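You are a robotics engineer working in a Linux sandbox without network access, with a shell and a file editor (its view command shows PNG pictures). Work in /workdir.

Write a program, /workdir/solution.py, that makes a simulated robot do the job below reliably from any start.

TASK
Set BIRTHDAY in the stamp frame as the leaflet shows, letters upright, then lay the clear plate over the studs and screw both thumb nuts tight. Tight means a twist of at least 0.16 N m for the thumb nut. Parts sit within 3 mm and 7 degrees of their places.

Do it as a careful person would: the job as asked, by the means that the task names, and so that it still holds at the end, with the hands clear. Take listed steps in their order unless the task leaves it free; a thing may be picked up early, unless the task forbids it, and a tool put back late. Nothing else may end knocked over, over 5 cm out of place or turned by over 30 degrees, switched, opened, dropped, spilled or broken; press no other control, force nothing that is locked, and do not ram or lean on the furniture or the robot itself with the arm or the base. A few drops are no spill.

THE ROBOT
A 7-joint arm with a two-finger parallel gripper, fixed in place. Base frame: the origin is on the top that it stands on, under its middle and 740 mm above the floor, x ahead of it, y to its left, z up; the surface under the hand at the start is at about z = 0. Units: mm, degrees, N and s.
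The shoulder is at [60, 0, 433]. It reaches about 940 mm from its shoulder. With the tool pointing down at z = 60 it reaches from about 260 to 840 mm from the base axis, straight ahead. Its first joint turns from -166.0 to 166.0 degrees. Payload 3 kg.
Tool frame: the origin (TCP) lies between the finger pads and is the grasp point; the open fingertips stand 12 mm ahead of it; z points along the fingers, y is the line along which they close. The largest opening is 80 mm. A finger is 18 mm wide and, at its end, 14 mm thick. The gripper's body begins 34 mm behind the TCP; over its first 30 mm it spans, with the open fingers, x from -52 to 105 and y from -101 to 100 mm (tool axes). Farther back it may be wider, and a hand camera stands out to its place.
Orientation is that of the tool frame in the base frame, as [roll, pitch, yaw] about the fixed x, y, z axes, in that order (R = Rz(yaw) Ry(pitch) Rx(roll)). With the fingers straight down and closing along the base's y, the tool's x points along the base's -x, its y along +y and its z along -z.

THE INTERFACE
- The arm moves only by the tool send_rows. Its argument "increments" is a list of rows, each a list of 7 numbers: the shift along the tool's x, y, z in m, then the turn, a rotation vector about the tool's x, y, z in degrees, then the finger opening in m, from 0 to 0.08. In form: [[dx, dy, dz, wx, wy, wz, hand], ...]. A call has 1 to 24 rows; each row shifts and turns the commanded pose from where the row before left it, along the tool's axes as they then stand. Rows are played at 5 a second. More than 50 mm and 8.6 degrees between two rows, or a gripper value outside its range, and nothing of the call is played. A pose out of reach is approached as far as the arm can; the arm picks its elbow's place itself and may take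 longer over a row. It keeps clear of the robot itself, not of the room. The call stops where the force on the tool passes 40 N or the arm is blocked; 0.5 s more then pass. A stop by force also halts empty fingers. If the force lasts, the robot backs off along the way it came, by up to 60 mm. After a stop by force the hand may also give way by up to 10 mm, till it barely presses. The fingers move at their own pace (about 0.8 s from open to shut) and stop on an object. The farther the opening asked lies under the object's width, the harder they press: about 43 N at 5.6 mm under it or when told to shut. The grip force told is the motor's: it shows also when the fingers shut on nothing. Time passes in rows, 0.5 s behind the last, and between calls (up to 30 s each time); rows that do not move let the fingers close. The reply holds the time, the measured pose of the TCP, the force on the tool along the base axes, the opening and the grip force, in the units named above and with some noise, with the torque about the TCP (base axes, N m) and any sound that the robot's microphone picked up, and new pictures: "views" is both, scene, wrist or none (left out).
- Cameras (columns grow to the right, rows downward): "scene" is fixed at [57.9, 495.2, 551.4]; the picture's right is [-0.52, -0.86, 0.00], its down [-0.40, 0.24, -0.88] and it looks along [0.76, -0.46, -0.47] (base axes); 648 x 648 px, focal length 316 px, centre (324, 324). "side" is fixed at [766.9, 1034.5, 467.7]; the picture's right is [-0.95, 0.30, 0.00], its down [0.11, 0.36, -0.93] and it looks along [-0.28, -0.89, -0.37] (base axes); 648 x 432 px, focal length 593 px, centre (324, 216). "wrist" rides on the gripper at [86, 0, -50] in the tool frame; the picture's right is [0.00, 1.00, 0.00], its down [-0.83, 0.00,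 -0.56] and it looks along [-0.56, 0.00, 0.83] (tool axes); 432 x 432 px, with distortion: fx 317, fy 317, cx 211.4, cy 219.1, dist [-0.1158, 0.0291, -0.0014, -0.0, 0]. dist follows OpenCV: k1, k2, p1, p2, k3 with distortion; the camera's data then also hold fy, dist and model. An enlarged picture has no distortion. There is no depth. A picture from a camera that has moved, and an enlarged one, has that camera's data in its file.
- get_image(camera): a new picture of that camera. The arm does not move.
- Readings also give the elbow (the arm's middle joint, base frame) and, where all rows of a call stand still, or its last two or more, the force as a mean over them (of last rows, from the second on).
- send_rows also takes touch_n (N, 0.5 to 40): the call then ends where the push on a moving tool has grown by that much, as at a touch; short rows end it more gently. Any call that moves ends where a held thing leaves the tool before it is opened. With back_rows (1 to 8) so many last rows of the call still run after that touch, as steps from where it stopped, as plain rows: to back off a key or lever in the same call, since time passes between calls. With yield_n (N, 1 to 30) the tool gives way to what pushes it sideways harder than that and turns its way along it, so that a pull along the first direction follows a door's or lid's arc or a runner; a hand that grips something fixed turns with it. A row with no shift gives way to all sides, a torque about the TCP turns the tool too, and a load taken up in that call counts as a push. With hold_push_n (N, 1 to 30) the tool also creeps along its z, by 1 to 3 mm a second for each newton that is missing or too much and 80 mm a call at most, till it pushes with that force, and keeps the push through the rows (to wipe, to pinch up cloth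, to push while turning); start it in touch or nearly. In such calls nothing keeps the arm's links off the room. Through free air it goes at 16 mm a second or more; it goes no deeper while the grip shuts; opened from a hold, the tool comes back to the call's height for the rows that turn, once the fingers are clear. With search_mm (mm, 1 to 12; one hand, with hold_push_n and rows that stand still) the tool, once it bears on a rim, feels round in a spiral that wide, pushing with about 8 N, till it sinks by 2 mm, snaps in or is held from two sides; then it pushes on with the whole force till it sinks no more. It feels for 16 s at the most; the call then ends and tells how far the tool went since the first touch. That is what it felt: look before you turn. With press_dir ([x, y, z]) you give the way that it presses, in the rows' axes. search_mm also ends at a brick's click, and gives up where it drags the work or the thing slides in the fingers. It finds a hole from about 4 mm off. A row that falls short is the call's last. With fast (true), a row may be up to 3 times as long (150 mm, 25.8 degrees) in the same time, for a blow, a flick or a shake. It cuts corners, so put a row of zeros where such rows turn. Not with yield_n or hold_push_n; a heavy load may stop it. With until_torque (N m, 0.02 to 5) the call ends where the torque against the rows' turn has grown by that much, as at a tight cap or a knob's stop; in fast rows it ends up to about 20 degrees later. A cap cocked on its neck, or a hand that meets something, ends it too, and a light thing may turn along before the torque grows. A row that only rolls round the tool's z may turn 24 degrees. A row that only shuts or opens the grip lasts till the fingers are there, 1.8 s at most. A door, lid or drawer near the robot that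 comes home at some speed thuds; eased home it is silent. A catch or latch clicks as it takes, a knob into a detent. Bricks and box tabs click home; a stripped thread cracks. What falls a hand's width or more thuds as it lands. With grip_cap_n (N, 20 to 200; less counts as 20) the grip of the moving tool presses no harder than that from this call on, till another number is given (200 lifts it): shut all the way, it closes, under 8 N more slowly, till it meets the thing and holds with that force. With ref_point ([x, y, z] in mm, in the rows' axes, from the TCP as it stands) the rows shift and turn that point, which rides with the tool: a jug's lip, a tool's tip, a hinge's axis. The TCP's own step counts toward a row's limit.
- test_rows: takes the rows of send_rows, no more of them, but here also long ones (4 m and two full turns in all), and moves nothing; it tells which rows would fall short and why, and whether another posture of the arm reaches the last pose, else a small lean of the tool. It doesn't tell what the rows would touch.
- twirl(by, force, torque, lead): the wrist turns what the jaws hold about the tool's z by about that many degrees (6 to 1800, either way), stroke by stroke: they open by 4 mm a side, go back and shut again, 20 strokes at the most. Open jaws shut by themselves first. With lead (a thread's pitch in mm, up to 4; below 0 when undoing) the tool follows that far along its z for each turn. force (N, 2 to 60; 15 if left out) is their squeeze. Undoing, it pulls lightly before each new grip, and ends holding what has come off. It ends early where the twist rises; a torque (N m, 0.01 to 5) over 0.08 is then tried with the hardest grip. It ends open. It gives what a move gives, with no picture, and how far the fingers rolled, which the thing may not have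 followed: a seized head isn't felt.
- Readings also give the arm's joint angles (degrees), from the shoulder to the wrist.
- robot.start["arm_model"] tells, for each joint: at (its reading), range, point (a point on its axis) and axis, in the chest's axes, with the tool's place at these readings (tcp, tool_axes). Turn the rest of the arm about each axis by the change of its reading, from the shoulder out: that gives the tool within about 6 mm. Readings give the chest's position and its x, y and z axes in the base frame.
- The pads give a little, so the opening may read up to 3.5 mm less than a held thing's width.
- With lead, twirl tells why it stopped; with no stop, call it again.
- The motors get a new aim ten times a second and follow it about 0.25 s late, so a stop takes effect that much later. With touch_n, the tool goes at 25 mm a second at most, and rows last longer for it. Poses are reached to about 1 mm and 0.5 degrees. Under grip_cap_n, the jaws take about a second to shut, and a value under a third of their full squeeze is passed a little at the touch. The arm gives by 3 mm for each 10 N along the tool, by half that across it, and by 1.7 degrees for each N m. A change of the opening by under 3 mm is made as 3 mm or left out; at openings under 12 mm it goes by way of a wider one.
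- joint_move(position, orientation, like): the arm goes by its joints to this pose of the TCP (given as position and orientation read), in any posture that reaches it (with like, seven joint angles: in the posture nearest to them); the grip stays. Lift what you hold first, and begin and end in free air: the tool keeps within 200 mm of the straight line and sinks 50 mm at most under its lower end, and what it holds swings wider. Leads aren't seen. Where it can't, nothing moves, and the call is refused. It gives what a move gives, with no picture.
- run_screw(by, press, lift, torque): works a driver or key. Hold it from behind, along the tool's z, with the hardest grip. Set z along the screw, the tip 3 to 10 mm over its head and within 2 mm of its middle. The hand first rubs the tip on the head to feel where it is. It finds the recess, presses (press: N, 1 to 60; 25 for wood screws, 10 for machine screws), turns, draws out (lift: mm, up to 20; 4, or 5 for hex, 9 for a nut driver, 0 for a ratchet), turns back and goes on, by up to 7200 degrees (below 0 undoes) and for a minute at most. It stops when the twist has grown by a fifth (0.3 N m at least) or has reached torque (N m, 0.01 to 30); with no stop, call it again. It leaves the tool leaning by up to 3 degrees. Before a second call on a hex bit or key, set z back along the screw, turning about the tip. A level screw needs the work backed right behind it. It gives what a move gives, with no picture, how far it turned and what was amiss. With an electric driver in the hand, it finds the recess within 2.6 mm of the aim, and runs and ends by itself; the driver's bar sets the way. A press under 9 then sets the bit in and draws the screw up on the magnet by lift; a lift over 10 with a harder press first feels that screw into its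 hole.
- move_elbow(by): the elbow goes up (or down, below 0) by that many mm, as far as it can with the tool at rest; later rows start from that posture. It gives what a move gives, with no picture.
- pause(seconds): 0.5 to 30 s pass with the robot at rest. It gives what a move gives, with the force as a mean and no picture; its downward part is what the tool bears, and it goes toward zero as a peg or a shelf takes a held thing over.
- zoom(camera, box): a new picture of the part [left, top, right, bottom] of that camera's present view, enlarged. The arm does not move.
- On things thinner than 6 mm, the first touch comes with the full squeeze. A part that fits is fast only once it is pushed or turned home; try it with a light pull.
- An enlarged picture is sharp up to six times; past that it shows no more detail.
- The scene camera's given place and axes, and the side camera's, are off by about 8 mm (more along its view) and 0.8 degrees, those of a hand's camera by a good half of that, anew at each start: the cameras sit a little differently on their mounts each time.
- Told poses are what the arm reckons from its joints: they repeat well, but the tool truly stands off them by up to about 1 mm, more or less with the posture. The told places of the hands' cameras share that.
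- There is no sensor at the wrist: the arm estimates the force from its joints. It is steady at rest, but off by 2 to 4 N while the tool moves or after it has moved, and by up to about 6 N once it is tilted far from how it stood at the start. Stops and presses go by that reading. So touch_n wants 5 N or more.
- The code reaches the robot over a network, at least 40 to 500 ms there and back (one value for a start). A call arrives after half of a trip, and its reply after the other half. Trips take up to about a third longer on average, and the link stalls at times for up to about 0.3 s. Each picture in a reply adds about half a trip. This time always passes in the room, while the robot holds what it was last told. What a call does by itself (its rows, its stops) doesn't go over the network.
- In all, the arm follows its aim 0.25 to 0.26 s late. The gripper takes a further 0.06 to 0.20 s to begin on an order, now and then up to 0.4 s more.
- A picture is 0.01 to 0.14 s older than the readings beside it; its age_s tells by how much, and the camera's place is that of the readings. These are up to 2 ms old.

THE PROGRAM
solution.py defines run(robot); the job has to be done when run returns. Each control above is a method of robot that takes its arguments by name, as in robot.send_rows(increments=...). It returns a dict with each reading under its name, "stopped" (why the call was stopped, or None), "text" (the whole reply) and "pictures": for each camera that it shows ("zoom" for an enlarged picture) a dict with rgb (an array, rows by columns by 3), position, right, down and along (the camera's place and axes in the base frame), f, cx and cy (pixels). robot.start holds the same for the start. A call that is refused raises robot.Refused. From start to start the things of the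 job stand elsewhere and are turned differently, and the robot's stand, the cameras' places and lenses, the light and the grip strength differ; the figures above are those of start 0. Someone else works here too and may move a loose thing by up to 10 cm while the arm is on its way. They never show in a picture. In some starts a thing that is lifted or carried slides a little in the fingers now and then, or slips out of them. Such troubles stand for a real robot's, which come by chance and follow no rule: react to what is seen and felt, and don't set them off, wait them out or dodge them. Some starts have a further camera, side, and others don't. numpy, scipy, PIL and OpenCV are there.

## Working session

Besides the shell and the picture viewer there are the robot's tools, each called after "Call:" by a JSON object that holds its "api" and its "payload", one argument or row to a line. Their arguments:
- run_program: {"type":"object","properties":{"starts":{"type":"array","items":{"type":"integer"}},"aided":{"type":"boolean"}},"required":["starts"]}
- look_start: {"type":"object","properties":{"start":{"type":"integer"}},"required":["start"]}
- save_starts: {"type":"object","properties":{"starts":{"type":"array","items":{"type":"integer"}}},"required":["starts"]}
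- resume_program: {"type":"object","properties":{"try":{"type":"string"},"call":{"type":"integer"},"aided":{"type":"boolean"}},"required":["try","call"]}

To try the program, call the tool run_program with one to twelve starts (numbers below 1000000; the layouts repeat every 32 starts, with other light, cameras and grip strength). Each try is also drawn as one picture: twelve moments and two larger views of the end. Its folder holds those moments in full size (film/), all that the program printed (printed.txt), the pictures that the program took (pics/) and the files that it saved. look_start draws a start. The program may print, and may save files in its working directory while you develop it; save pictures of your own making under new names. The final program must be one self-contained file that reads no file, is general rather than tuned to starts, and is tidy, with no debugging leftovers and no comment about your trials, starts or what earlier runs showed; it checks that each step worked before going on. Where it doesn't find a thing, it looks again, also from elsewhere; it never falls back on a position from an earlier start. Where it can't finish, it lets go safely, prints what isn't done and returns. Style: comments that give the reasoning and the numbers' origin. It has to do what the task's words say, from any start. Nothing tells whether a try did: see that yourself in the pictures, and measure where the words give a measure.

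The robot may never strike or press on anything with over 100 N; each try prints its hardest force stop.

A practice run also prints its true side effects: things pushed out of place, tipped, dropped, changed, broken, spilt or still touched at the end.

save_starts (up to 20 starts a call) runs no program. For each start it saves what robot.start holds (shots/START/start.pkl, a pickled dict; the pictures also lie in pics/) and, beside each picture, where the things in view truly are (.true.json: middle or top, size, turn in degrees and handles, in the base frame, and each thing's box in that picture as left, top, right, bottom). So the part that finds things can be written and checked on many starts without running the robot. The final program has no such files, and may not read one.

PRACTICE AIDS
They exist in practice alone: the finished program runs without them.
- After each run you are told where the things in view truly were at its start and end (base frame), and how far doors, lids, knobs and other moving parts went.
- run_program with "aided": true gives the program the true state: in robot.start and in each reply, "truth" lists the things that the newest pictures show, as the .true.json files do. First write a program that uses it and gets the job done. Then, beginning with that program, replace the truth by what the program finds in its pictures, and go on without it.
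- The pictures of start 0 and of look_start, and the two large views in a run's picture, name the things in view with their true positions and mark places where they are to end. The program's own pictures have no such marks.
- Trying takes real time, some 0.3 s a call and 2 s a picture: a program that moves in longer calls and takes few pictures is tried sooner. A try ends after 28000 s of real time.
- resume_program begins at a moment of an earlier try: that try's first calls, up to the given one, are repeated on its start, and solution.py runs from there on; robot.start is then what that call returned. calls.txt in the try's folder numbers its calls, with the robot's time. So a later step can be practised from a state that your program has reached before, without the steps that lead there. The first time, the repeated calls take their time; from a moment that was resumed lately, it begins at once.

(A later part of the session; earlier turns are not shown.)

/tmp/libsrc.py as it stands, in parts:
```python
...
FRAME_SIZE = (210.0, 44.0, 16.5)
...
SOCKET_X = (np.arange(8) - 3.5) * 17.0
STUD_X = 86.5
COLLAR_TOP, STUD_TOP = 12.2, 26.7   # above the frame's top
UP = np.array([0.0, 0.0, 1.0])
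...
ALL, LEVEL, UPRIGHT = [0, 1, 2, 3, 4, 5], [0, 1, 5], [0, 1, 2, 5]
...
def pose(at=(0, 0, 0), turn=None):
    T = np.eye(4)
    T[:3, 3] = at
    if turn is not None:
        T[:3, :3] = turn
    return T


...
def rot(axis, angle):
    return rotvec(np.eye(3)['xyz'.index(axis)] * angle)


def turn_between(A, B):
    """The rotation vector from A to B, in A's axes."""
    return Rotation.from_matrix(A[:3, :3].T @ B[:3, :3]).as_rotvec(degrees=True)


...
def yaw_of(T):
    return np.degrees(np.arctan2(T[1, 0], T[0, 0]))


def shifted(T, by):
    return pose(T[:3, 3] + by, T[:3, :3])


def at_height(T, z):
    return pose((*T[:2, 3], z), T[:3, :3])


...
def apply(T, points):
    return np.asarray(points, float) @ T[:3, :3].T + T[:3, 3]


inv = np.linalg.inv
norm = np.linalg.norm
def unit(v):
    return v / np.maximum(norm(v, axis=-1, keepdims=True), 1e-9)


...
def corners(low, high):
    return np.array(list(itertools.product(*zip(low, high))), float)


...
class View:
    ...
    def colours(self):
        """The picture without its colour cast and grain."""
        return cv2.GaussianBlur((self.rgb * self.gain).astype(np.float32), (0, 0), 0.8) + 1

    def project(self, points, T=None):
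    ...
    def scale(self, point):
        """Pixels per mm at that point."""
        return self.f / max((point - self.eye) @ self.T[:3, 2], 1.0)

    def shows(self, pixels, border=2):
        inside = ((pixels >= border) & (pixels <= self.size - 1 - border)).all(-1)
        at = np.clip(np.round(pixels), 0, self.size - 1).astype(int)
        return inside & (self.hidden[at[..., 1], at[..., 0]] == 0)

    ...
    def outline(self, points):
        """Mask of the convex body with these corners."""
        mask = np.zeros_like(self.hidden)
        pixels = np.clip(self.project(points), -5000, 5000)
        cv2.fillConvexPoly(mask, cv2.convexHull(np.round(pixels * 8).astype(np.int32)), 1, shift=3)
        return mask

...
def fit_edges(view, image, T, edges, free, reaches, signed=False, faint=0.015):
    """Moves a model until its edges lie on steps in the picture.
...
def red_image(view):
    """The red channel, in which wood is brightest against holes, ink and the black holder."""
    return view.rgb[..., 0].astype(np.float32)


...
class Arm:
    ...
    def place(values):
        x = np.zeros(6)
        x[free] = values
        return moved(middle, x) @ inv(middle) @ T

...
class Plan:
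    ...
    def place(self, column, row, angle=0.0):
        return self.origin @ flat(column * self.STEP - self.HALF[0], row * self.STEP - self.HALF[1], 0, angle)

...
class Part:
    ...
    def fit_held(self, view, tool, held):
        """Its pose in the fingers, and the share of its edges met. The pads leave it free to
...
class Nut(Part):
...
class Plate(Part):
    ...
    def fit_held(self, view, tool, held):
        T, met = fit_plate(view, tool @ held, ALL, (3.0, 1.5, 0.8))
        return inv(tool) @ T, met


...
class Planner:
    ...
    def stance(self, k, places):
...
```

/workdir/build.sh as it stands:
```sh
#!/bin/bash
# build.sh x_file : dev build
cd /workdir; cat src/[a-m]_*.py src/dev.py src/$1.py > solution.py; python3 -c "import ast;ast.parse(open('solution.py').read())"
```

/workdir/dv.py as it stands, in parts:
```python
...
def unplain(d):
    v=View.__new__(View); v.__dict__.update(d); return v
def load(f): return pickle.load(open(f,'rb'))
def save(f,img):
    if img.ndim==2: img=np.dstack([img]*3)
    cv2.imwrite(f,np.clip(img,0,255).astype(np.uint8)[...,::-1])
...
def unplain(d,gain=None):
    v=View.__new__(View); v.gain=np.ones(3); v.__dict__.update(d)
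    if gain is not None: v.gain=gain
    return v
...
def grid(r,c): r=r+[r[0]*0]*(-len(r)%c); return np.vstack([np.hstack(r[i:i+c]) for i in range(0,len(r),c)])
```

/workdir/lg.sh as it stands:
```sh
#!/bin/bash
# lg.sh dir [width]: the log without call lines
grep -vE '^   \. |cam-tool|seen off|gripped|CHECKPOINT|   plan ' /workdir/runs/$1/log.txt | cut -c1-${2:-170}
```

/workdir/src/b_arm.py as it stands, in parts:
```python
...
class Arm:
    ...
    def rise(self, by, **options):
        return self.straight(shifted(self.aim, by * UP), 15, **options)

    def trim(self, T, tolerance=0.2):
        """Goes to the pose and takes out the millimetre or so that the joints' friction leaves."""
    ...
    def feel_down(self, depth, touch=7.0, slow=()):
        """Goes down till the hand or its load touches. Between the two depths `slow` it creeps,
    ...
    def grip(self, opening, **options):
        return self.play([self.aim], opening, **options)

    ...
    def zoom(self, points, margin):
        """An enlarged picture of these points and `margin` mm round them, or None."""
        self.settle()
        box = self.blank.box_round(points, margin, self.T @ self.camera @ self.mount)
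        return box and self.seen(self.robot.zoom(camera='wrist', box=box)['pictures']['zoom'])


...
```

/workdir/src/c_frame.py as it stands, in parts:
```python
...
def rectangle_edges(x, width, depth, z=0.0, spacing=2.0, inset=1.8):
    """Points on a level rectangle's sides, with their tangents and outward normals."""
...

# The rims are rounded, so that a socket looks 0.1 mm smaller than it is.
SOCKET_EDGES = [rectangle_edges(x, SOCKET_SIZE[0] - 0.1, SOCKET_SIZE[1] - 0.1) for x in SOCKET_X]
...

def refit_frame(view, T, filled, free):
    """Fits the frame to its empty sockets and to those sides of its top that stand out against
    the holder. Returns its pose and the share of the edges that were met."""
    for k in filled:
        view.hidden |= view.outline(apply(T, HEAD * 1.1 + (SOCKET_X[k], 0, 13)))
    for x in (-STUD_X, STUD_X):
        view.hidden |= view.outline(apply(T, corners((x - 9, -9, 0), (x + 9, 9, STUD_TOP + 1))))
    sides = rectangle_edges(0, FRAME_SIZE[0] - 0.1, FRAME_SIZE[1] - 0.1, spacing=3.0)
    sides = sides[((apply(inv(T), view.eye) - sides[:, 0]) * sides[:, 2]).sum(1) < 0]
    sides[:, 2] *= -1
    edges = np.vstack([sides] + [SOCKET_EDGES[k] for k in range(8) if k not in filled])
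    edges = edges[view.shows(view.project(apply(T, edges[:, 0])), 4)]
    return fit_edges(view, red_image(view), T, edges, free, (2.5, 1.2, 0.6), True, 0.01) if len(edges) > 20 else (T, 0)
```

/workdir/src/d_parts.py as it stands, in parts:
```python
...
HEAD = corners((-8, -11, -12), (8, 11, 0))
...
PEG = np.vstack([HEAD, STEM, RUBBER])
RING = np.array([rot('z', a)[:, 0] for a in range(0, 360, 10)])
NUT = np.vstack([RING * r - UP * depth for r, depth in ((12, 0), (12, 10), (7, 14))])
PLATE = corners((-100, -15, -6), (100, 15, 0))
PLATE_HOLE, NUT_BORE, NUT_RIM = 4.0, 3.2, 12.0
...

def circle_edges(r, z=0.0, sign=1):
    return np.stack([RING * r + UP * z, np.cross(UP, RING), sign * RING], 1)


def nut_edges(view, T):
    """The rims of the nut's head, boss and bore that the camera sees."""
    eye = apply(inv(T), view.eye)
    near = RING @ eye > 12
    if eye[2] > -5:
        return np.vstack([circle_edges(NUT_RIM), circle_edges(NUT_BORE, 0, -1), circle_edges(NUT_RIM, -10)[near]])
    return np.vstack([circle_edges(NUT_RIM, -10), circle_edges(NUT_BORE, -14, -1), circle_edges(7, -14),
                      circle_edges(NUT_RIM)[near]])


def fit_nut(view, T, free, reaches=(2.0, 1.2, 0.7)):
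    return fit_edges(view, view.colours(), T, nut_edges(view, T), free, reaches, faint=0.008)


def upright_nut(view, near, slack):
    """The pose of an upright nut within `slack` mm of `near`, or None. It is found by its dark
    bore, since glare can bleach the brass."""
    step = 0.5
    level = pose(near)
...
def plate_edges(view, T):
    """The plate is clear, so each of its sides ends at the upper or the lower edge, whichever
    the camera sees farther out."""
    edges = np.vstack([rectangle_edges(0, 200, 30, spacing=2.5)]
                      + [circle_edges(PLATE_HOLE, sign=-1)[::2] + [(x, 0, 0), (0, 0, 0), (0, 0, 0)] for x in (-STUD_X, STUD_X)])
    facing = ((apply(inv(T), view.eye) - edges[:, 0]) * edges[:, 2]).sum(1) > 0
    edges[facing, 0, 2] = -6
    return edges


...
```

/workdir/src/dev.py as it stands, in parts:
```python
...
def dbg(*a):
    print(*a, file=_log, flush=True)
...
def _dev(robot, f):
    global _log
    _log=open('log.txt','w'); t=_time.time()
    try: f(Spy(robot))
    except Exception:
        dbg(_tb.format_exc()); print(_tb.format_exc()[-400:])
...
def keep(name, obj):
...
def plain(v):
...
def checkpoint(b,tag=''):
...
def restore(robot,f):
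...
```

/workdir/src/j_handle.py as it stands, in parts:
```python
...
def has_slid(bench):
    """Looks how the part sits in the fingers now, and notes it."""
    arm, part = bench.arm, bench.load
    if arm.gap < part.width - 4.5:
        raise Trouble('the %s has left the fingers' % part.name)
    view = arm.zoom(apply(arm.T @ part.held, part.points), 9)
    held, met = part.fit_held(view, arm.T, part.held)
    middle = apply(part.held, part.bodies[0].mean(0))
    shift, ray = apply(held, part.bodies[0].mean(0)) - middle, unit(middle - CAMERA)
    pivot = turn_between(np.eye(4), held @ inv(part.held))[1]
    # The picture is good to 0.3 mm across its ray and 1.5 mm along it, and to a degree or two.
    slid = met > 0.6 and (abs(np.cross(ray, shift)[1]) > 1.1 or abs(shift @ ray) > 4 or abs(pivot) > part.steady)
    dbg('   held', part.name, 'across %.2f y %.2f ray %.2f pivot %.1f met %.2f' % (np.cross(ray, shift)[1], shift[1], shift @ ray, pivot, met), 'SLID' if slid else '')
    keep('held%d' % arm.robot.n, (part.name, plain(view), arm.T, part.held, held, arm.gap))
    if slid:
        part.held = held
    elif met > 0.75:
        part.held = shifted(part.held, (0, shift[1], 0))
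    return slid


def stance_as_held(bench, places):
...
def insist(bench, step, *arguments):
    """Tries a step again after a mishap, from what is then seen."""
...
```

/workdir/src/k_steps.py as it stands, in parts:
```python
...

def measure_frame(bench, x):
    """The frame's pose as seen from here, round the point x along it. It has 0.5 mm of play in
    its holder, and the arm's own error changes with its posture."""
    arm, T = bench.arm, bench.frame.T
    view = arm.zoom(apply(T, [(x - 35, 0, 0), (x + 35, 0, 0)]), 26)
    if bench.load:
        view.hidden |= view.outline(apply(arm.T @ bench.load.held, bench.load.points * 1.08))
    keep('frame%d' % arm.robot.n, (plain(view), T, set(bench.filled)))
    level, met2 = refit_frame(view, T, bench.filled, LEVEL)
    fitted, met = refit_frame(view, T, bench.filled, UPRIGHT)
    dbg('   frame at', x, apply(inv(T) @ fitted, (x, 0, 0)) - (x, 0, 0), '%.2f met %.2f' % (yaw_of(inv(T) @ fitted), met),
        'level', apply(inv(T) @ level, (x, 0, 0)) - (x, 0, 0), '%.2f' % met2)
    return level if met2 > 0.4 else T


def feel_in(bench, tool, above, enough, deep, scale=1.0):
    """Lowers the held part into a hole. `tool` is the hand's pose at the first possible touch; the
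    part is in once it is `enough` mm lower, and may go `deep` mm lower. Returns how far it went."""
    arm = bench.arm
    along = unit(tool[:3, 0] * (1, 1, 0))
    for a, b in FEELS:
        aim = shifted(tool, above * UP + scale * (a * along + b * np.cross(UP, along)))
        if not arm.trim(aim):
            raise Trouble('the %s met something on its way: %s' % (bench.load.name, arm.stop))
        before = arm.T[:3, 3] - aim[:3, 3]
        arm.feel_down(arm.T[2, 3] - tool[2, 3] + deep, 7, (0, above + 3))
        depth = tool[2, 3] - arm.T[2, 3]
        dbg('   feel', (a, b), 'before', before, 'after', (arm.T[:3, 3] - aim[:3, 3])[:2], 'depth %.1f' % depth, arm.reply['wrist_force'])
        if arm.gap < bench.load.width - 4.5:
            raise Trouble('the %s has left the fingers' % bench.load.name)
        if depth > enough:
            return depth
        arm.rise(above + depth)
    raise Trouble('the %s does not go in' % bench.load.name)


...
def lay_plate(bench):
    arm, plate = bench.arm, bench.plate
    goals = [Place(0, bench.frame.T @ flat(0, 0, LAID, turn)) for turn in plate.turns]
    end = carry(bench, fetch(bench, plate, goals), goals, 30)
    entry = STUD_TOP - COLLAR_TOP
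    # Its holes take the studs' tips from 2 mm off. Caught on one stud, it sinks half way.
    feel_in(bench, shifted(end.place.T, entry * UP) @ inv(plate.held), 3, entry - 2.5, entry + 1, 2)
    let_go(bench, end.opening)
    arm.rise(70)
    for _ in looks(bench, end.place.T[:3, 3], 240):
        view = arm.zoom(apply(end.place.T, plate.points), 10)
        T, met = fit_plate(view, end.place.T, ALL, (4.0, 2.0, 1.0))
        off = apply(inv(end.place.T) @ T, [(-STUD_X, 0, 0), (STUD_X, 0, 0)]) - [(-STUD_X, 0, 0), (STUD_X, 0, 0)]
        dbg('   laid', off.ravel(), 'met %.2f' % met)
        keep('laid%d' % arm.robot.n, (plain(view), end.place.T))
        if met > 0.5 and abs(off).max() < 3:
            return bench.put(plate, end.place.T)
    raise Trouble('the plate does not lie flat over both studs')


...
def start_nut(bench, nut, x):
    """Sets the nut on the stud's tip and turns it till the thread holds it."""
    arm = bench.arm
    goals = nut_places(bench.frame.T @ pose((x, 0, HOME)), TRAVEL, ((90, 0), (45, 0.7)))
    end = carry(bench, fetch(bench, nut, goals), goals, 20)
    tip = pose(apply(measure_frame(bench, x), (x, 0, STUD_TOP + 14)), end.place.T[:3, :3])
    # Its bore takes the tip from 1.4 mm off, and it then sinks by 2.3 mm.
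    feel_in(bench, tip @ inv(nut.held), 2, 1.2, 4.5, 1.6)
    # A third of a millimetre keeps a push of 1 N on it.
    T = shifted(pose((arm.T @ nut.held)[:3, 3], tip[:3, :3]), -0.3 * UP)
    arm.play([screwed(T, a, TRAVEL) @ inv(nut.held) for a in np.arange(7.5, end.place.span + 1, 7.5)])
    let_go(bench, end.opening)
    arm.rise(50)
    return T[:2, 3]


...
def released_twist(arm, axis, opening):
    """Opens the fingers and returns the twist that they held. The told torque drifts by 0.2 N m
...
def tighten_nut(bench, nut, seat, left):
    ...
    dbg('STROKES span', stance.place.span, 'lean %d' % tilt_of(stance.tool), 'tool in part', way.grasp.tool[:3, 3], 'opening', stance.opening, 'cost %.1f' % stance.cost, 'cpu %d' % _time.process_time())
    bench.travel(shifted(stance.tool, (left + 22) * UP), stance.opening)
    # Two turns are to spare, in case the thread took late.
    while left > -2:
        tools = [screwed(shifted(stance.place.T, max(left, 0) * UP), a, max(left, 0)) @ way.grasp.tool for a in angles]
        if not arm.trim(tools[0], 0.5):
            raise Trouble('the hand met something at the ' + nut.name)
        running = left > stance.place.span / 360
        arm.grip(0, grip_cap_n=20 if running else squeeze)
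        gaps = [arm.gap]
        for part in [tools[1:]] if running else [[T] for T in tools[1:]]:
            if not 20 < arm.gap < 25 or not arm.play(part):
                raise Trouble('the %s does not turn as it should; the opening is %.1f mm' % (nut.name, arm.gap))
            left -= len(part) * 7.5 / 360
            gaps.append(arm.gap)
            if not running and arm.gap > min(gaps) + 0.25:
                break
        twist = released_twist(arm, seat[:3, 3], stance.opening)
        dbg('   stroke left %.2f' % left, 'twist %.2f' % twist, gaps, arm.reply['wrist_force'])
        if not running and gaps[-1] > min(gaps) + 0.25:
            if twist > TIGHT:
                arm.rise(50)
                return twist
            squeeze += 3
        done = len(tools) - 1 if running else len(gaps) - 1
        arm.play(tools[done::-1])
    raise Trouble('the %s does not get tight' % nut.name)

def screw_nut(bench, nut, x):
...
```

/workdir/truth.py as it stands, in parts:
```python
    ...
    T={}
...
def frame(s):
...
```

View /workdir/pics/m.jpg

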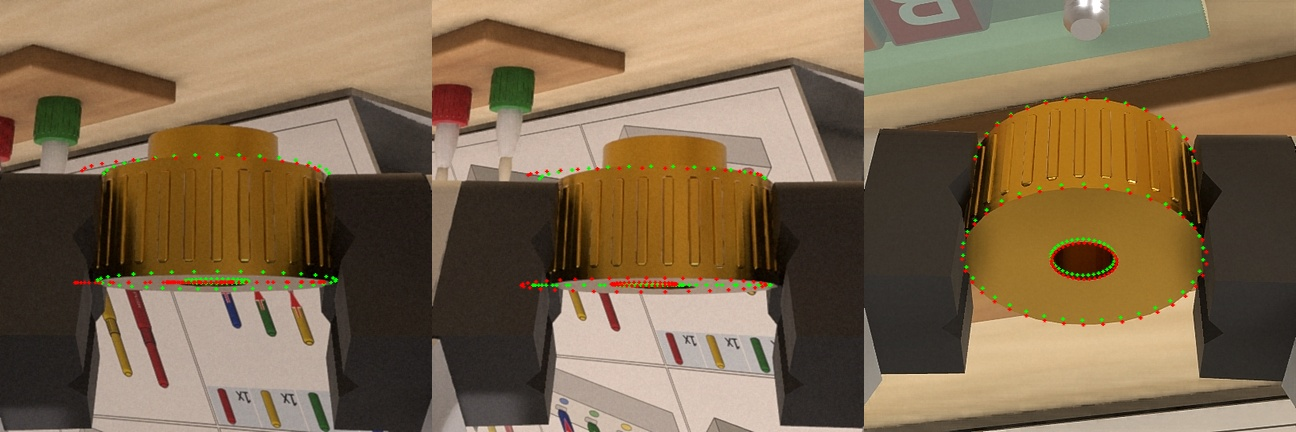

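```bash
cd /workdir && python3 - <<'EOF'
p='/workdir/src/d_parts.py'; s=open(p).read()
a=s.index('def circle_edges'); b=s.index('def fit_nut')
s=s[:a]+'''def nut_edges(view, T):
    """The rims and sides of the nut's head, boss and bore that the camera sees."""
    eye = apply(inv(T), view.eye)
    near = RING @ eye > 12
    if eye[2] < -5:
        return np.vstack([circle_edges(NUT_RIM, -10), circle_edges(NUT_BORE, -14, -1), circle_edges(7, -14),
                          circle_edges(NUT_RIM)[near]])
    aside = unit(np.cross(UP, eye))
    boss = np.vstack([circle_edges(7, -14)[near], [(7 * side * aside - z * UP, UP, side * aside)
                                                   for side in (-1, 1) for z in np.arange(10.5, 13.6, 0.5)]])
    # The head hides the points whose rays pass its lower face.
    passing = boss[:, 0] + (eye - boss[:, 0]) * (-10 - boss[:, 0, 2:]) / (eye[2] - boss[:, 0, 2:])
    # Seen from less than 12 degrees above, the bore is too thin a slit.
    bore = circle_edges(NUT_BORE, 0, -1)[:len(RING) * (unit(eye)[2] > 0.2)]
    return np.vstack([circle_edges(NUT_RIM), bore, circle_edges(NUT_RIM, -10)[near], boss[norm(passing[:, :2], axis=1) > 12.5]])


'''+s[b:]
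s=s.replace("RING = np.array([rot('z', a)[:, 0] for a in range(0, 360, 10)])\n","")
open(p,'w').write(s)
p='/workdir/src/c_frame.py'; s=open(p).read()
s=s.replace('''# The rims are rounded, so''','''def circle_edges(r, z=0.0, sign=1, x=0.0):
    return np.stack([RING * r + (x, 0, z), np.cross(UP, RING), sign * RING], 1)


RING = np.array([rot('z', a)[:, 0] for a in range(0, 360, 10)])
# The rims are rounded, so''')
a=s.index('def refit_frame')
s=s[:a]+'''def refit_frame(view, T, filled, capped, free, reaches=(2.5, 1.2, 0.6)):
    """Fits the frame to its empty sockets, to the collars that no nut caps, and to those sides of
    its top that stand out against the holder. Returns its pose and the share of the edges met."""
    def shown(edges, covers):
        mask = np.max([view.hidden] + [view.outline(apply(T, body)) for body in covers], 0)
        pixels = view.project(apply(T, edges[:, 0]))
        at = np.clip(np.round(pixels), 0, view.size - 1).astype(int)
        return edges[view.shows(pixels, 4) & (mask[at[:, 1], at[:, 0]] == 0)]

    sides = rectangle_edges(0, FRAME_SIZE[0] - 0.1, FRAME_SIZE[1] - 0.1, spacing=3.0)
    sides = sides[((apply(inv(T), view.eye) - sides[:, 0]) * sides[:, 2]).sum(1) < 0]
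    sides[:, 2] *= -1
    nuts = [NUT * 1.1 + (x, 0, z) for x in capped for z in (COLLAR_TOP + 20, STUD_TOP + 14)]
    studs = [corners((x - 3, -3, COLLAR_TOP), (x + 3, 3, STUD_TOP + 1)) for x in (-STUD_X, STUD_X)]
    collars = [corners((x - 9, -9, 0), (x + 9, 9, COLLAR_TOP + 1)) for x in (-STUD_X, STUD_X)]
    heads = [HEAD * 1.1 + (SOCKET_X[k], 0, 13) for k in filled]
    edges = np.vstack([shown(np.vstack([sides] + [SOCKET_EDGES[k] for k in range(8) if k not in filled]),
                             nuts + studs + collars + heads),
                       shown(np.vstack([circle_edges(8, COLLAR_TOP, x=x) for x in (-STUD_X, STUD_X)]), nuts + studs)])
    # Wood is warmer in colour than the holes, the steel and the black holder.
    warmth = np.maximum(2 * red_image(view) - view.rgb[..., 2], 0)
    return fit_edges(view, warmth, T, edges, free, reaches, True, 0.01) if len(edges) > 20 else (T, 0)
'''
open(p,'w').write(s)
p='/workdir/src/d_parts.py'; s=open(p).read()
s=s.replace("[circle_edges(PLATE_HOLE, sign=-1)[::2] + [(x, 0, 0), (0, 0, 0), (0, 0, 0)] for x in (-STUD_X, STUD_X)]","[circle_edges(PLATE_HOLE, 0, -1, x)[::2] for x in (-STUD_X, STUD_X)]")
open(p,'w').write(s)
EOF
cat > /tmp/v2.py <<'EOF'
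from dv import *
for f in sorted(glob.glob('runs/021_start10/held*.pkl'))[1:2]+sorted(glob.glob('runs/017_start0/held*.pkl'))[1:]:
    name,v,tool,held,fit,gap=load(f); v=unplain(v)
    for d in ((0,0,0),(0,0,3),(2,0,0)):
        h,met=Nut('n').fit_held(v,tool,shifted(held,d)); print(f[-12:],d,h[:3,3]-held[:3,3],turn_between(held,h),round(met,2))
for s in (0,10):
  for f in sorted(glob.glob('runs/016_start%d/frame*.pkl'%s),key=lambda f:int(f.split('frame')[1][:-4]))[::2]:
    v,T,filled=load(f); v=unplain(v); x=SOCKET_X[len(filled)]
    F,met=refit_frame(v,T,filled,(),LEVEL); print(s,len(filled),apply(inv(T)@F,(x,0,0))-(x,0,0),'%.2f %.2f'%(yaw_of(inv(T)@F),met))
  os=open('runs/016_start%d/log.txt'%s).read().split('\n'); print(*[l.split('level')[1] for l in os if 'frame at' in l][::2])
T0=load(sorted(glob.glob('runs/016_start0/frame*.pkl'))[0])[1]
ims=[]
items=[(load('runs/017_start0/%s.pkl'%n),T0) for n in ('over','carry','laid','over2','nut')]+[(load(glob.glob('runs/021_start10/laid*.pkl')[0])[0],load(sorted(glob.glob('runs/016_start10/frame*.pkl'))[0])[1])]
for v,T in items:
    v=unplain(v)
    for free in (LEVEL,ALL):
        F,met=refit_frame(v,T,range(8),(),free); print((inv(T)@F)[:3,3],turn_between(T,F),'%.2f'%met,end=' | ')
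    print()
EOF
python3 /tmp/v2.py
```

```text
/held316.pkl (0, 0, 0) [ 0.56 -0.39 -0.63] [ 0.   -0.06 -0.  ] 0.98
/held316.pkl (0, 0, 3) [ 0.56 -0.39 -0.63] [ 0.   -0.06 -0.  ] 0.98
/held316.pkl (2, 0, 0) [ 0.59 -0.39 -0.64] [ 0.   -0.06 -0.  ] 0.98
/held329.pkl (0, 0, 0) [ 1.09  0.12 -1.05] [ 0.    0.14 -0.  ] 1.0
/held329.pkl (0, 0, 3) [ 1.09  0.12 -1.05] [ 0.    0.15 -0.  ] 1.0
/held329.pkl (2, 0, 0) [ 1.09  0.12 -1.05] [ 0.    0.14 -0.  ] 1.0
0 0 [ 0.24 -0.12  0.  ] -0.01 1.00
0 2 [0.3  0.28 0.  ] -0.17 1.00
0 4 [0.24 0.65 0.  ] -0.02 0.99
0 6 [0.32 0.62 0.  ] 0.01 0.86
 [ 0.23 -0.12  0.  ] 0.99  [0.3  0.28 0.  ] 0.99  [0.24 0.65 0.  ] 0.99  [0.39 0.62 0.  ] 0.97
10 0 [0.48 0.07 0.  ] 0.04 0.99
10 2 [0.29 0.45 0.  ] -0.06 0.97
10 4 [-0.05  0.08  0.  ] 0.09 1.00
10 6 [ 0.23 -0.14  0.  ] -0.05 1.00
 [0.48 0.07 0.  ] 0.99  [0.29 0.45 0.  ] 0.97  [-0.06  0.08  0.  ] 1.00  [ 0.21 -0.13  0.  ] 1.00
[0.67 0.53 0.  ] [0.   0.   0.05] 0.89 | [ 0.78  0.87 -1.01] [0.27 0.31 0.18] 0.92 | 
[-1.8   0.65  0.  ] [ 0.    0.   -0.01] 0.76 | [-0.78  0.56  0.51] [ 1.9   0.28 -0.07] 0.86 | 
[-2.07  0.59  0.  ] [ 0.    0.   -0.04] 0.77 | [-1.87  0.86  0.24] [-3.92 -0.21 -0.04] 0.77 | 
[0.93 0.78 0.  ] [ 0.    0.   -0.01] 0.72 | [0.29 1.3  0.82] [-5.23 -1.61 -0.7 ] 0.75 | 
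[-0.14 13.76  0.  ] [0.   0.   7.99] 0.41 | [ -4.01   3.02 -34.93] [-6.09 14.64 -4.39] 0.49 | 
[ 2.22 -0.21  0.  ] [ 0.    0.   -0.08] 0.82 | [ 2.08 -0.19  0.38] [-0.56  0.02 -0.08] 0.80 | 
```

```bash
cd /workdir && cat > /tmp/v3.py <<'EOF'
from dv import *
T0=load(sorted(glob.glob('runs/016_start0/frame*.pkl'))[0])[1]@pose((0.5,0.6,0))
ims=[]
items=[(load('runs/017_start0/%s.pkl'%n),T0) for n in ('over','laid','over2','nut')]+[(load(glob.glob('runs/021_start10/laid*.pkl')[0])[0],load(sorted(glob.glob('runs/016_start10/frame*.pkl'))[0])[1])]
for v,T in items:
    v=unplain(v)
    for x in (-STUD_X,STUD_X):
        c=apply(T,(x,0,12)); px=v.project(c)
        if not v.shows(px,5): continue
        r=24*v.scale(c); k=150/r
        M=np.array([[k,0,150-k*px[0]],[0,k,150-k*px[1]]]); im=cv2.warpAffine(v.rgb,M,(300,300),flags=cv2.INTER_CUBIC)
        E=np.vstack([circle_edges(8,COLLAR_TOP,x=x)[::2],circle_edges(1.8,STUD_TOP,x=x)[::4],rectangle_edges(0,210,44,spacing=4)])
        for p in v.project(apply(T,E[:,0]))@M[:,:2].T+M[:,2]: cv2.circle(im,tuple((p*8).astype(int).tolist()),8,(255,0,255),-1,cv2.LINE_AA,3)
        ims.append(im)
save('pics/m.jpg',grid(ims,4))
EOF
python3 /tmp/v3.py
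```

```text
(no output)
```

View /workdir/pics/m.jpg

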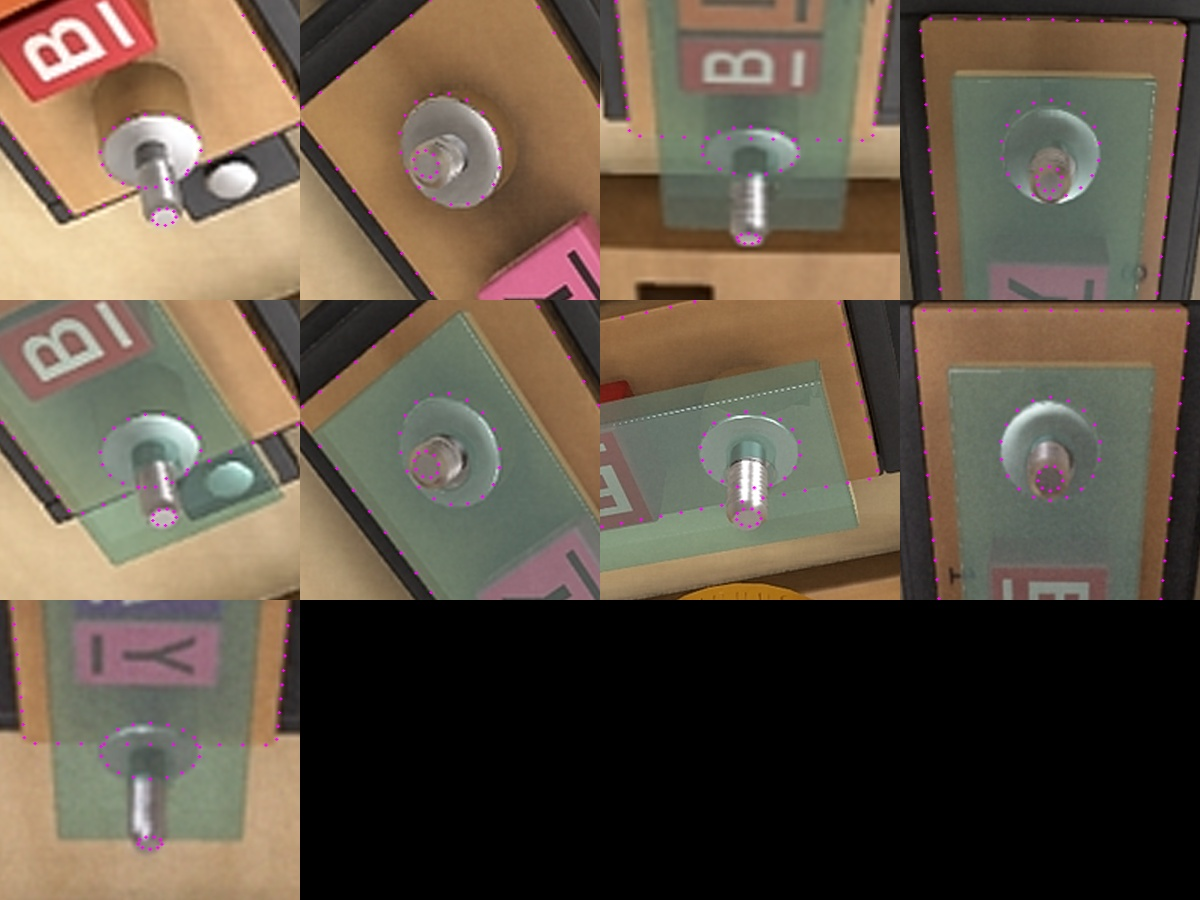

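```bash
cd /workdir && python3 - <<'EOF'
p='/workdir/src/c_frame.py'; s=open(p).read()
a=s.index('    # Wood is warmer')
s=s[:a]+'''    if len(edges) < 20:
        return T, 0.0
    # Sockets and holder are darker than the wood; what the collars mirror may be of any colour.
    if len(filled) < 8:
        return fit_edges(view, red_image(view), T, edges, free, (2.5, 1.2, 0.6), True, 0.01)
    return fit_edges(view, view.colours(), T, edges, free, (1.8, 1.0, 0.6), faint=0.006)
'''
s=s.replace(", free, reaches=(2.5, 1.2, 0.6)):",", free):")
open(p,'w').write(s)
EOF
sed -i 's/T0=load(sorted(glob.glob(.runs\/016_start0\/frame\*.pkl.))\[0\])\[1\]/&/' /tmp/v2.py; python3 /tmp/v2.py | tail -16
```

```text
0 0 [ 0.23 -0.12  0.  ] -0.00 0.99
0 2 [0.3  0.28 0.  ] -0.16 0.99
0 4 [0.24 0.65 0.  ] -0.01 0.99
0 6 [0.36 0.62 0.  ] 0.01 0.86
 [ 0.23 -0.12  0.  ] 0.99  [0.3  0.28 0.  ] 0.99  [0.24 0.65 0.  ] 0.99  [0.39 0.62 0.  ] 0.97
10 0 [0.48 0.07 0.  ] 0.04 0.99
10 2 [0.29 0.45 0.  ] -0.07 0.97
10 4 [-0.06  0.08  0.  ] 0.09 1.00
10 6 [ 0.21 -0.13  0.  ] -0.04 1.00
 [0.48 0.07 0.  ] 0.99  [0.29 0.45 0.  ] 0.97  [-0.06  0.08  0.  ] 1.00  [ 0.21 -0.13  0.  ] 1.00
[0.07 0.55 0.  ] [0.   0.   0.06] 0.88 | [0.21 0.31 0.99] [-1.15 -0.82 -0.26] 0.95 | 
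[-0.45  0.67  0.  ] [0.   0.   0.01] 0.95 | [-0.46  0.68 -0.18] [-0.16 -0.15  0.  ] 0.98 | 
[-0.32  0.61  0.  ] [ 0.    0.   -0.03] 0.89 | [-0.54  0.65 -0.29] [-0.54 -0.18 -0.04] 0.90 | 
[0.24 0.69 0.  ] [0.   0.   0.07] 0.86 | [0.38 0.51 0.85] [-1.06 -0.82 -0.26] 0.90 | 
[0.82 4.83 0.  ] [0.   0.   2.54] 0.90 | [1.29 0.07 0.9 ] [-0.96 -1.14 -0.94] 1.00 | 
[ 0.6  -0.22  0.  ] [ 0.   0.  -0.1] 0.92 | [ 0.63 -0.25  0.07] [ 0.62  0.08 -0.09] 0.92 | 
```

```bash
cd /workdir && python3 - <<'EOF'
p='/workdir/src/k_steps.py'; s=open(p).read()
a=s.index('def measure_frame'); b=s.index('def feel_in')
s=s[:a]+'''def measure_frame(bench, x, half=35.0):
    """The frame's pose as seen from here, `half` mm either way from the point x along it. It has
    0.5 mm of play in its holder, and the arm's own error changes with its posture."""
    arm, T = bench.arm, bench.frame.T
    view = arm.zoom(apply(T, [(x - half, 0, 0), (x + half, 0, 0)]), 26)
    if view is None:
        return T
    if bench.load not in (None, bench.plate):
        view.hidden |= view.outline(apply(arm.T @ bench.load.held, bench.load.points * 1.08))
    keep('frame%d' % arm.robot.n, (plain(view), T, set(bench.filled), list(bench.started)))
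    fitted, met = refit_frame(view, T, bench.filled, bench.started, LEVEL)
    shift = apply(fitted, (x, 0, 0)) - apply(T, (x, 0, 0))
    dbg('   frame at', x, shift @ T[:3, :3], '%.2f met %.2f' % (yaw_of(inv(T) @ fitted), met))
    if met < 0.5 or norm(shift) > 3:
        return T
    # A short piece of it doesn't tell its turn.
    return fitted if half > 80 else shifted(T, shift)


'''+s[b:]
s=s.replace('''    entry = STUD_TOP - COLLAR_TOP
''','''    seat = measure_frame(bench, 0, 105) @ inv(bench.frame.T) @ end.place.T
    entry = STUD_TOP - COLLAR_TOP
''').replace("feel_in(bench, shifted(end.place.T, entry * UP)","feel_in(bench, shifted(seat, entry * UP)")
s=s.replace('''    # Its bore takes the tip from 1.4 mm off, and it then sinks by 2.3 mm.
    feel_in(bench, tip @ inv(nut.held), 2, 1.2, 4.5, 1.6)
''','''    # The nut's boss first feels the tip's height, 5 mm beside the bore. The bore takes the tip from
    # 1.4 mm off, and the nut then sinks by 2.3 mm.
    tool = tip @ inv(nut.held)
    arm.trim(shifted(tool, 3 * UP + 5 * tool[:3, 1]), 0.5)
    arm.feel_down(6, 7, (0, 6))
    dbg('   tip felt', arm.T[2, 3] - tool[2, 3], arm.stop)
    if arm.stop:
        tool = at_height(tool, arm.T[2, 3])
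    arm.rise(tool[2, 3] + 2.5 - arm.T[2, 3])
    feel_in(bench, tool, 2, 1.6, 4.5, 1.4)
''')
s=s.replace('''        twist = released_twist(arm, seat[:3, 3], stance.opening)
        dbg('   stroke left %.2f' % left, 'twist %.2f' % twist, gaps, arm.reply['wrist_force'])
''','''        F1=np.array(arm.reply['wrist_force'])
        twist = released_twist(arm, seat[:3, 3], stance.opening)
        dbg('   stroke left %.2f' % left, 'twist %.2f' % twist, gaps, 'close', Fc, 'open', F1-arm.reply['wrist_force'])
''').replace('''        arm.grip(0, grip_cap_n=20 if running else squeeze)
''','''        F0=np.array(arm.reply['wrist_force'])
        arm.grip(0, grip_cap_n=20 if running else squeeze)
        Fc=arm.reply['wrist_force']-F0
''')
open(p,'w').write(s)
p='/workdir/src/j_handle.py'; s=open(p).read()
s=s.replace('''    if slid:
        part.held = held
    elif met > 0.75:
        part.held = shifted(part.held, (0, shift[1], 0))
    return slid
''','''    if slid:
        part.held = shifted(held, -np.clip(shift @ ray, -1.2, 1.2) * ray - (0, shift[1], 0))
    # The pads centre the part, so what shows beside their middle is the camera's own error.
    if met > 0.75 and abs(shift[1]) < 0.8:
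        part.held = shifted(part.held, (0, shift[1], 0))
    return slid
''')
open(p,'w').write(s)
EOF
cat > src/x_t.py <<'EOF'

def job(robot):
    b=restore(robot,CK); b.started={}; b.arm.aim=b.arm.T
    insist(b,lay_plate); checkpoint(b,'plate')
    for nut,x in zip(b.nuts,(STUD_X,-STUD_X)):
        dbg('TWIST',screw_nut(b,nut,x)); checkpoint(b,'nut')
CK='016_start10/ck284.pkl'
def run(robot): _dev(robot,job)
EOF
./build.sh x_t
```

```text
(no output)
```

Call:
{"api": "resume_program", "payload": {
  "try": "runs/016_start10",
  "call": 284
}}

```text
start 10: the program ran to its end; ended at 1072 s after 312 calls; force stops 0; side effects: none; picture: runs/024_start10/film.png
truly, at the start (base frame, mm): teal letter peg middle [590.0, 449.0, 17.0], turned 151.0 degrees; red letter peg middle [414.0, 167.0, 17.0], turned -141.0 degrees; pink letter peg middle [464.0, 240.0, 17.0], turned -158.0 degrees; green letter peg middle [566.0, 274.0, 17.0], turned -101.0 degrees; purple letter peg middle [273.0, 207.0, 17.0], turned -22.0 degrees; yellow letter peg middle [312.0, 404.0, 17.0], turned -66.0 degrees; orange letter peg middle [432.0, 295.0, 17.0], turned 125.0 degrees; blue letter peg middle [200.0, 396.0, 17.0], turned -86.0 degrees; clear clamp plate middle [327.0, 511.0, 21.0], turned 45.0 degrees; thumb nut middle [526.0, 617.0, 7.0], turned -115.0 degrees; thumb nut middle [626.0, 487.0, 7.0], turned 85.0 degrees; grey letter peg middle [335.0, 368.0, 23.0], turned 45.0 degrees; brown letter peg middle [354.0, 293.0, 23.0], turned 45.0 degrees; letter rack middle [359.0, 345.0, 9.0], turned 45.0 degrees; clamp board middle [366.0, 550.0, 9.0], turned 45.0 degrees; stamp frame middle [546.0, 553.0, 34.0], turned 45.0 degrees
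truly, at the end (base frame, mm): teal letter peg middle [552.0, 559.0, 25.0], turned 45.0 degrees; red letter peg middle [503.0, 511.0, 25.0], turned 45.0 degrees; pink letter peg middle [588.0, 595.0, 25.0], turned 45.0 degrees; green letter peg middle [540.0, 547.0, 25.0], turned 44.0 degrees; purple letter peg middle [576.0, 583.0, 25.0], turned 45.0 degrees; yellow letter peg middle [527.0, 535.0, 25.0], turned 45.0 degrees; orange letter peg middle [516.0, 523.0, 25.0], turned 45.0 degrees; blue letter peg middle [564.0, 571.0, 25.0], turned 45.0 degrees; clear clamp plate middle [546.0, 553.0, 44.0], turned 45.0 degrees; thumb nut middle [576.0, 678.0, 7.0], turned -115.0 degrees; thumb nut middle [607.0, 614.0, 54.0], turned 63.0 degrees; stamp frame middle [546.0, 553.0, 34.0], turned 45.0 degrees; clamp board middle [366.0, 550.0, 9.0], turned 45.0 degrees; birthday stamp leaflet middle [307.0, 736.0, 133.0], turned 38.0 degrees; grey letter peg middle [335.0, 368.0, 23.0], turned 45.0 degrees; brush stand middle [787.0, 794.0, 20.0], turned 45.0 degrees
solution.py", line 2069, in start_nut
    end = carry(bench, fetch(bench, nut, goals), goals, 20)
                       ~~~~~^^^^^^^^^^^^^^^^^^^
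  File "solution.py", line 1885, in fetch
    pick(bench, part, move)
    ~~~~^^^^^^^^^^^^^^^^^^^
  File "solution.py", line 1787, in pick
    raise Trouble('the %s is not where it was' % part.name)
<run_path>.Trouble: the second nut is not where it was
```

```bash
cd /workdir && ./lg.sh 024_start10
```

```text
MOVE plate final cost 0.0 width 30 tool in part [-35.   0.   3.] lean 0 0 start 0.0 end 0.0 place 0.0 cpu 0
   held plate across 0.19 y -0.36 ray 0.01 pivot 0.1 met 0.86 
   frame at 0 [ 0.62 -0.48  0.  ] -0.10 met 0.96
   feel (0, 0) before [0.25 0.1  0.4 ] after [0.05 0.2 ] depth 14.3 [-1.8, 1.7, 3.8]
   laid [ 1.63  0.02 -0.64  1.63 -0.56 -0.14] met 0.90
MOVE first nut final cost 2.3 width 23 tool in part [-3.8   0.    3.16] lean 25 25 start 0.6 end 1.2 place 0.0 cpu 2
   held first nut across -0.22 y -0.32 ray -0.80 pivot -0.2 met 1.00 
   frame at 86.5 [-0.86 -0.07  0.  ] 14.69 met 0.81
   tip felt 0.10088783859410455 stopped in row 5: the force on the tool changed by as much as was asked; the commanded pose now lies on the row's line, as far along as th
   feel (0, 0) before [-0.47 -0.07  0.3 ] after [0.03 0.03] depth 2.3 [-2.2, -0.6, 3.0]
   height [ 0.   -0.09  6.22] free [-0.36 -0.09  6.43]
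STROKES span 90 lean 25 tool in part [-3.8   0.    3.16] opening 35 cost 1.7 cpu 4
   stroke left 5.55 twist -0.01 [21.8, 21.8] close [-0.2  0.2  0. ] open [1.  3.1 0.5]
   stroke left 5.30 twist -0.02 [21.8, 21.8] close [ 0.1 -0.6  0.4] open [ 4.1  3.6 -0.3]
   stroke left 5.05 twist 0.20 [21.8, 21.8] close [1.2 0.5 1.4] open [ 4.   5.2 -0.8]
   stroke left 4.80 twist 0.00 [21.8, 21.8] close [ 0.1 -0.1  0.3] open [4.8 4.8 0.2]
   stroke left 4.55 twist 0.05 [21.8, 21.8] close [-0.2  0.1  0.3] open [1.4 4.3 0.9]
   stroke left 4.30 twist -0.01 [21.8, 21.8] close [ 0.  -0.1  0.2] open [ 2.2  2.2 -0.6]
   stroke left 4.05 twist 0.09 [21.8, 21.8] close [-0.2  0.   0.2] open [ 0.8  2.6 -1. ]
   stroke left 3.80 twist -0.25 [21.8, 21.8] close [ 0.5  0.7 -0.2] open [2.2 4.2 1.3]
   stroke left 3.55 twist -0.12 [21.8, 21.8] close [ 0.2 -0.1  0.3] open [ 1.8  2.4 -0.4]
   stroke left 3.30 twist 0.03 [21.8, 21.8] close [ 0.1  0.2 -0.1] open [ 5.   2.7 -0.2]
   stroke left 3.05 twist -0.24 [21.8, 21.8] close [0.4 0.3 0.1] open [2.6 2.9 0.9]
   stroke left 2.80 twist 0.12 [21.6, 21.6] close [0.1 0.  0.1] open [ 2.4  1.9 -1.4]
   stroke left 2.55 twist -0.08 [21.8, 21.8] close [0.1 0.4 0. ] open [2.6 3.4 0.7]
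   stroke left 2.30 twist 0.02 [21.6, 21.6] close [ 0.1 -0.2 -0.3] open [-0.4  1.2  0.2]
   stroke left 2.05 twist 0.07 [21.8, 21.8] close [0.6 0.6 1.2] open [4.5 0.3 0.4]
   stroke left 1.80 twist 0.04 [21.8, 21.8] close [-0.2 -0.4  0.5] open [ 2.8  4.4 -0.4]
   stroke left 1.55 twist -0.08 [21.8, 21.8] close [-0.3 -0.1 -0.1] open [ 2.3  2.6 -0.6]
   stroke left 1.30 twist -0.00 [21.6, 21.8] close [-0.4  0.  -0.2] open [ 5.1  5.  -0.3]
   stroke left 1.05 twist -0.22 [21.8, 21.8] close [0.3 0.4 0.1] open [2.9 4.7 0.1]
   stroke left 0.80 twist 0.13 [21.8, 21.8] close [0.7 1.1 1.9] open [ 3.2  2.5 -0.4]
   stroke left 0.55 twist 0.08 [21.8, 21.8] close [-0.1  0.6  1.3] open [ 3.5  3.1 -0.2]
   stroke left 0.30 twist 0.19 [21.6, 21.6] close [-0.2 -0.1  0.4] open [ 2.   3.3 -0.1]
   stroke left 0.05 twist -0.09 [21.8, 21.8] close [ 0.7 -0.1 -0.4] open [4.5 4.7 0.8]
   stroke left -0.12 twist 0.22 [21.6, 21.6, 21.6, 21.6, 21.6, 21.6, 21.6, 21.8, 22.6] close [-0.6  1.6  0.1] open [ 0.   0.4 -0.3]
   height [ 0.01 -0.01  0.17] free [-0.44 -0.27  0.47]
TWIST 0.22061403127295487
MOVE second nut final cost 2.7 width 23 tool in part [-0.52  0.    0.98] lean 4 4 start 2.6 end 0.1 place 0.0 cpu 9
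Traceback (most recent call last):
  File "solution.py", line 2200, in _dev
    try: f(Spy(robot))
         ~^^^^^^^^^^^^
  File "solution.py", line 2226, in job
    dbg('TWIST',screw_nut(b,nut,x)); checkpoint(b,'nut')
                ~~~~~~~~~^^^^^^^^^
  File "solution.py", line 2159, in screw_nut
    bench.started[x] = start_nut(bench, nut, x)
                       ~~~~~~~~~^^^^^^^^^^^^^^^
  File "solution.py", line 2069, in start_nut
    end = carry(bench, fetch(bench, nut, goals), goals, 20)
                       ~~~~~^^^^^^^^^^^^^^^^^^^
  File "solution.py", line 1885, in fetch
    pick(bench, part, move)
    ~~~~^^^^^^^^^^^^^^^^^^^
  File "solution.py", line 1787, in pick
    raise Trouble('the %s is not where it was' % part.name)
<run_path>.Trouble: the second nut is not where it was

real time 616 cpu 9
```

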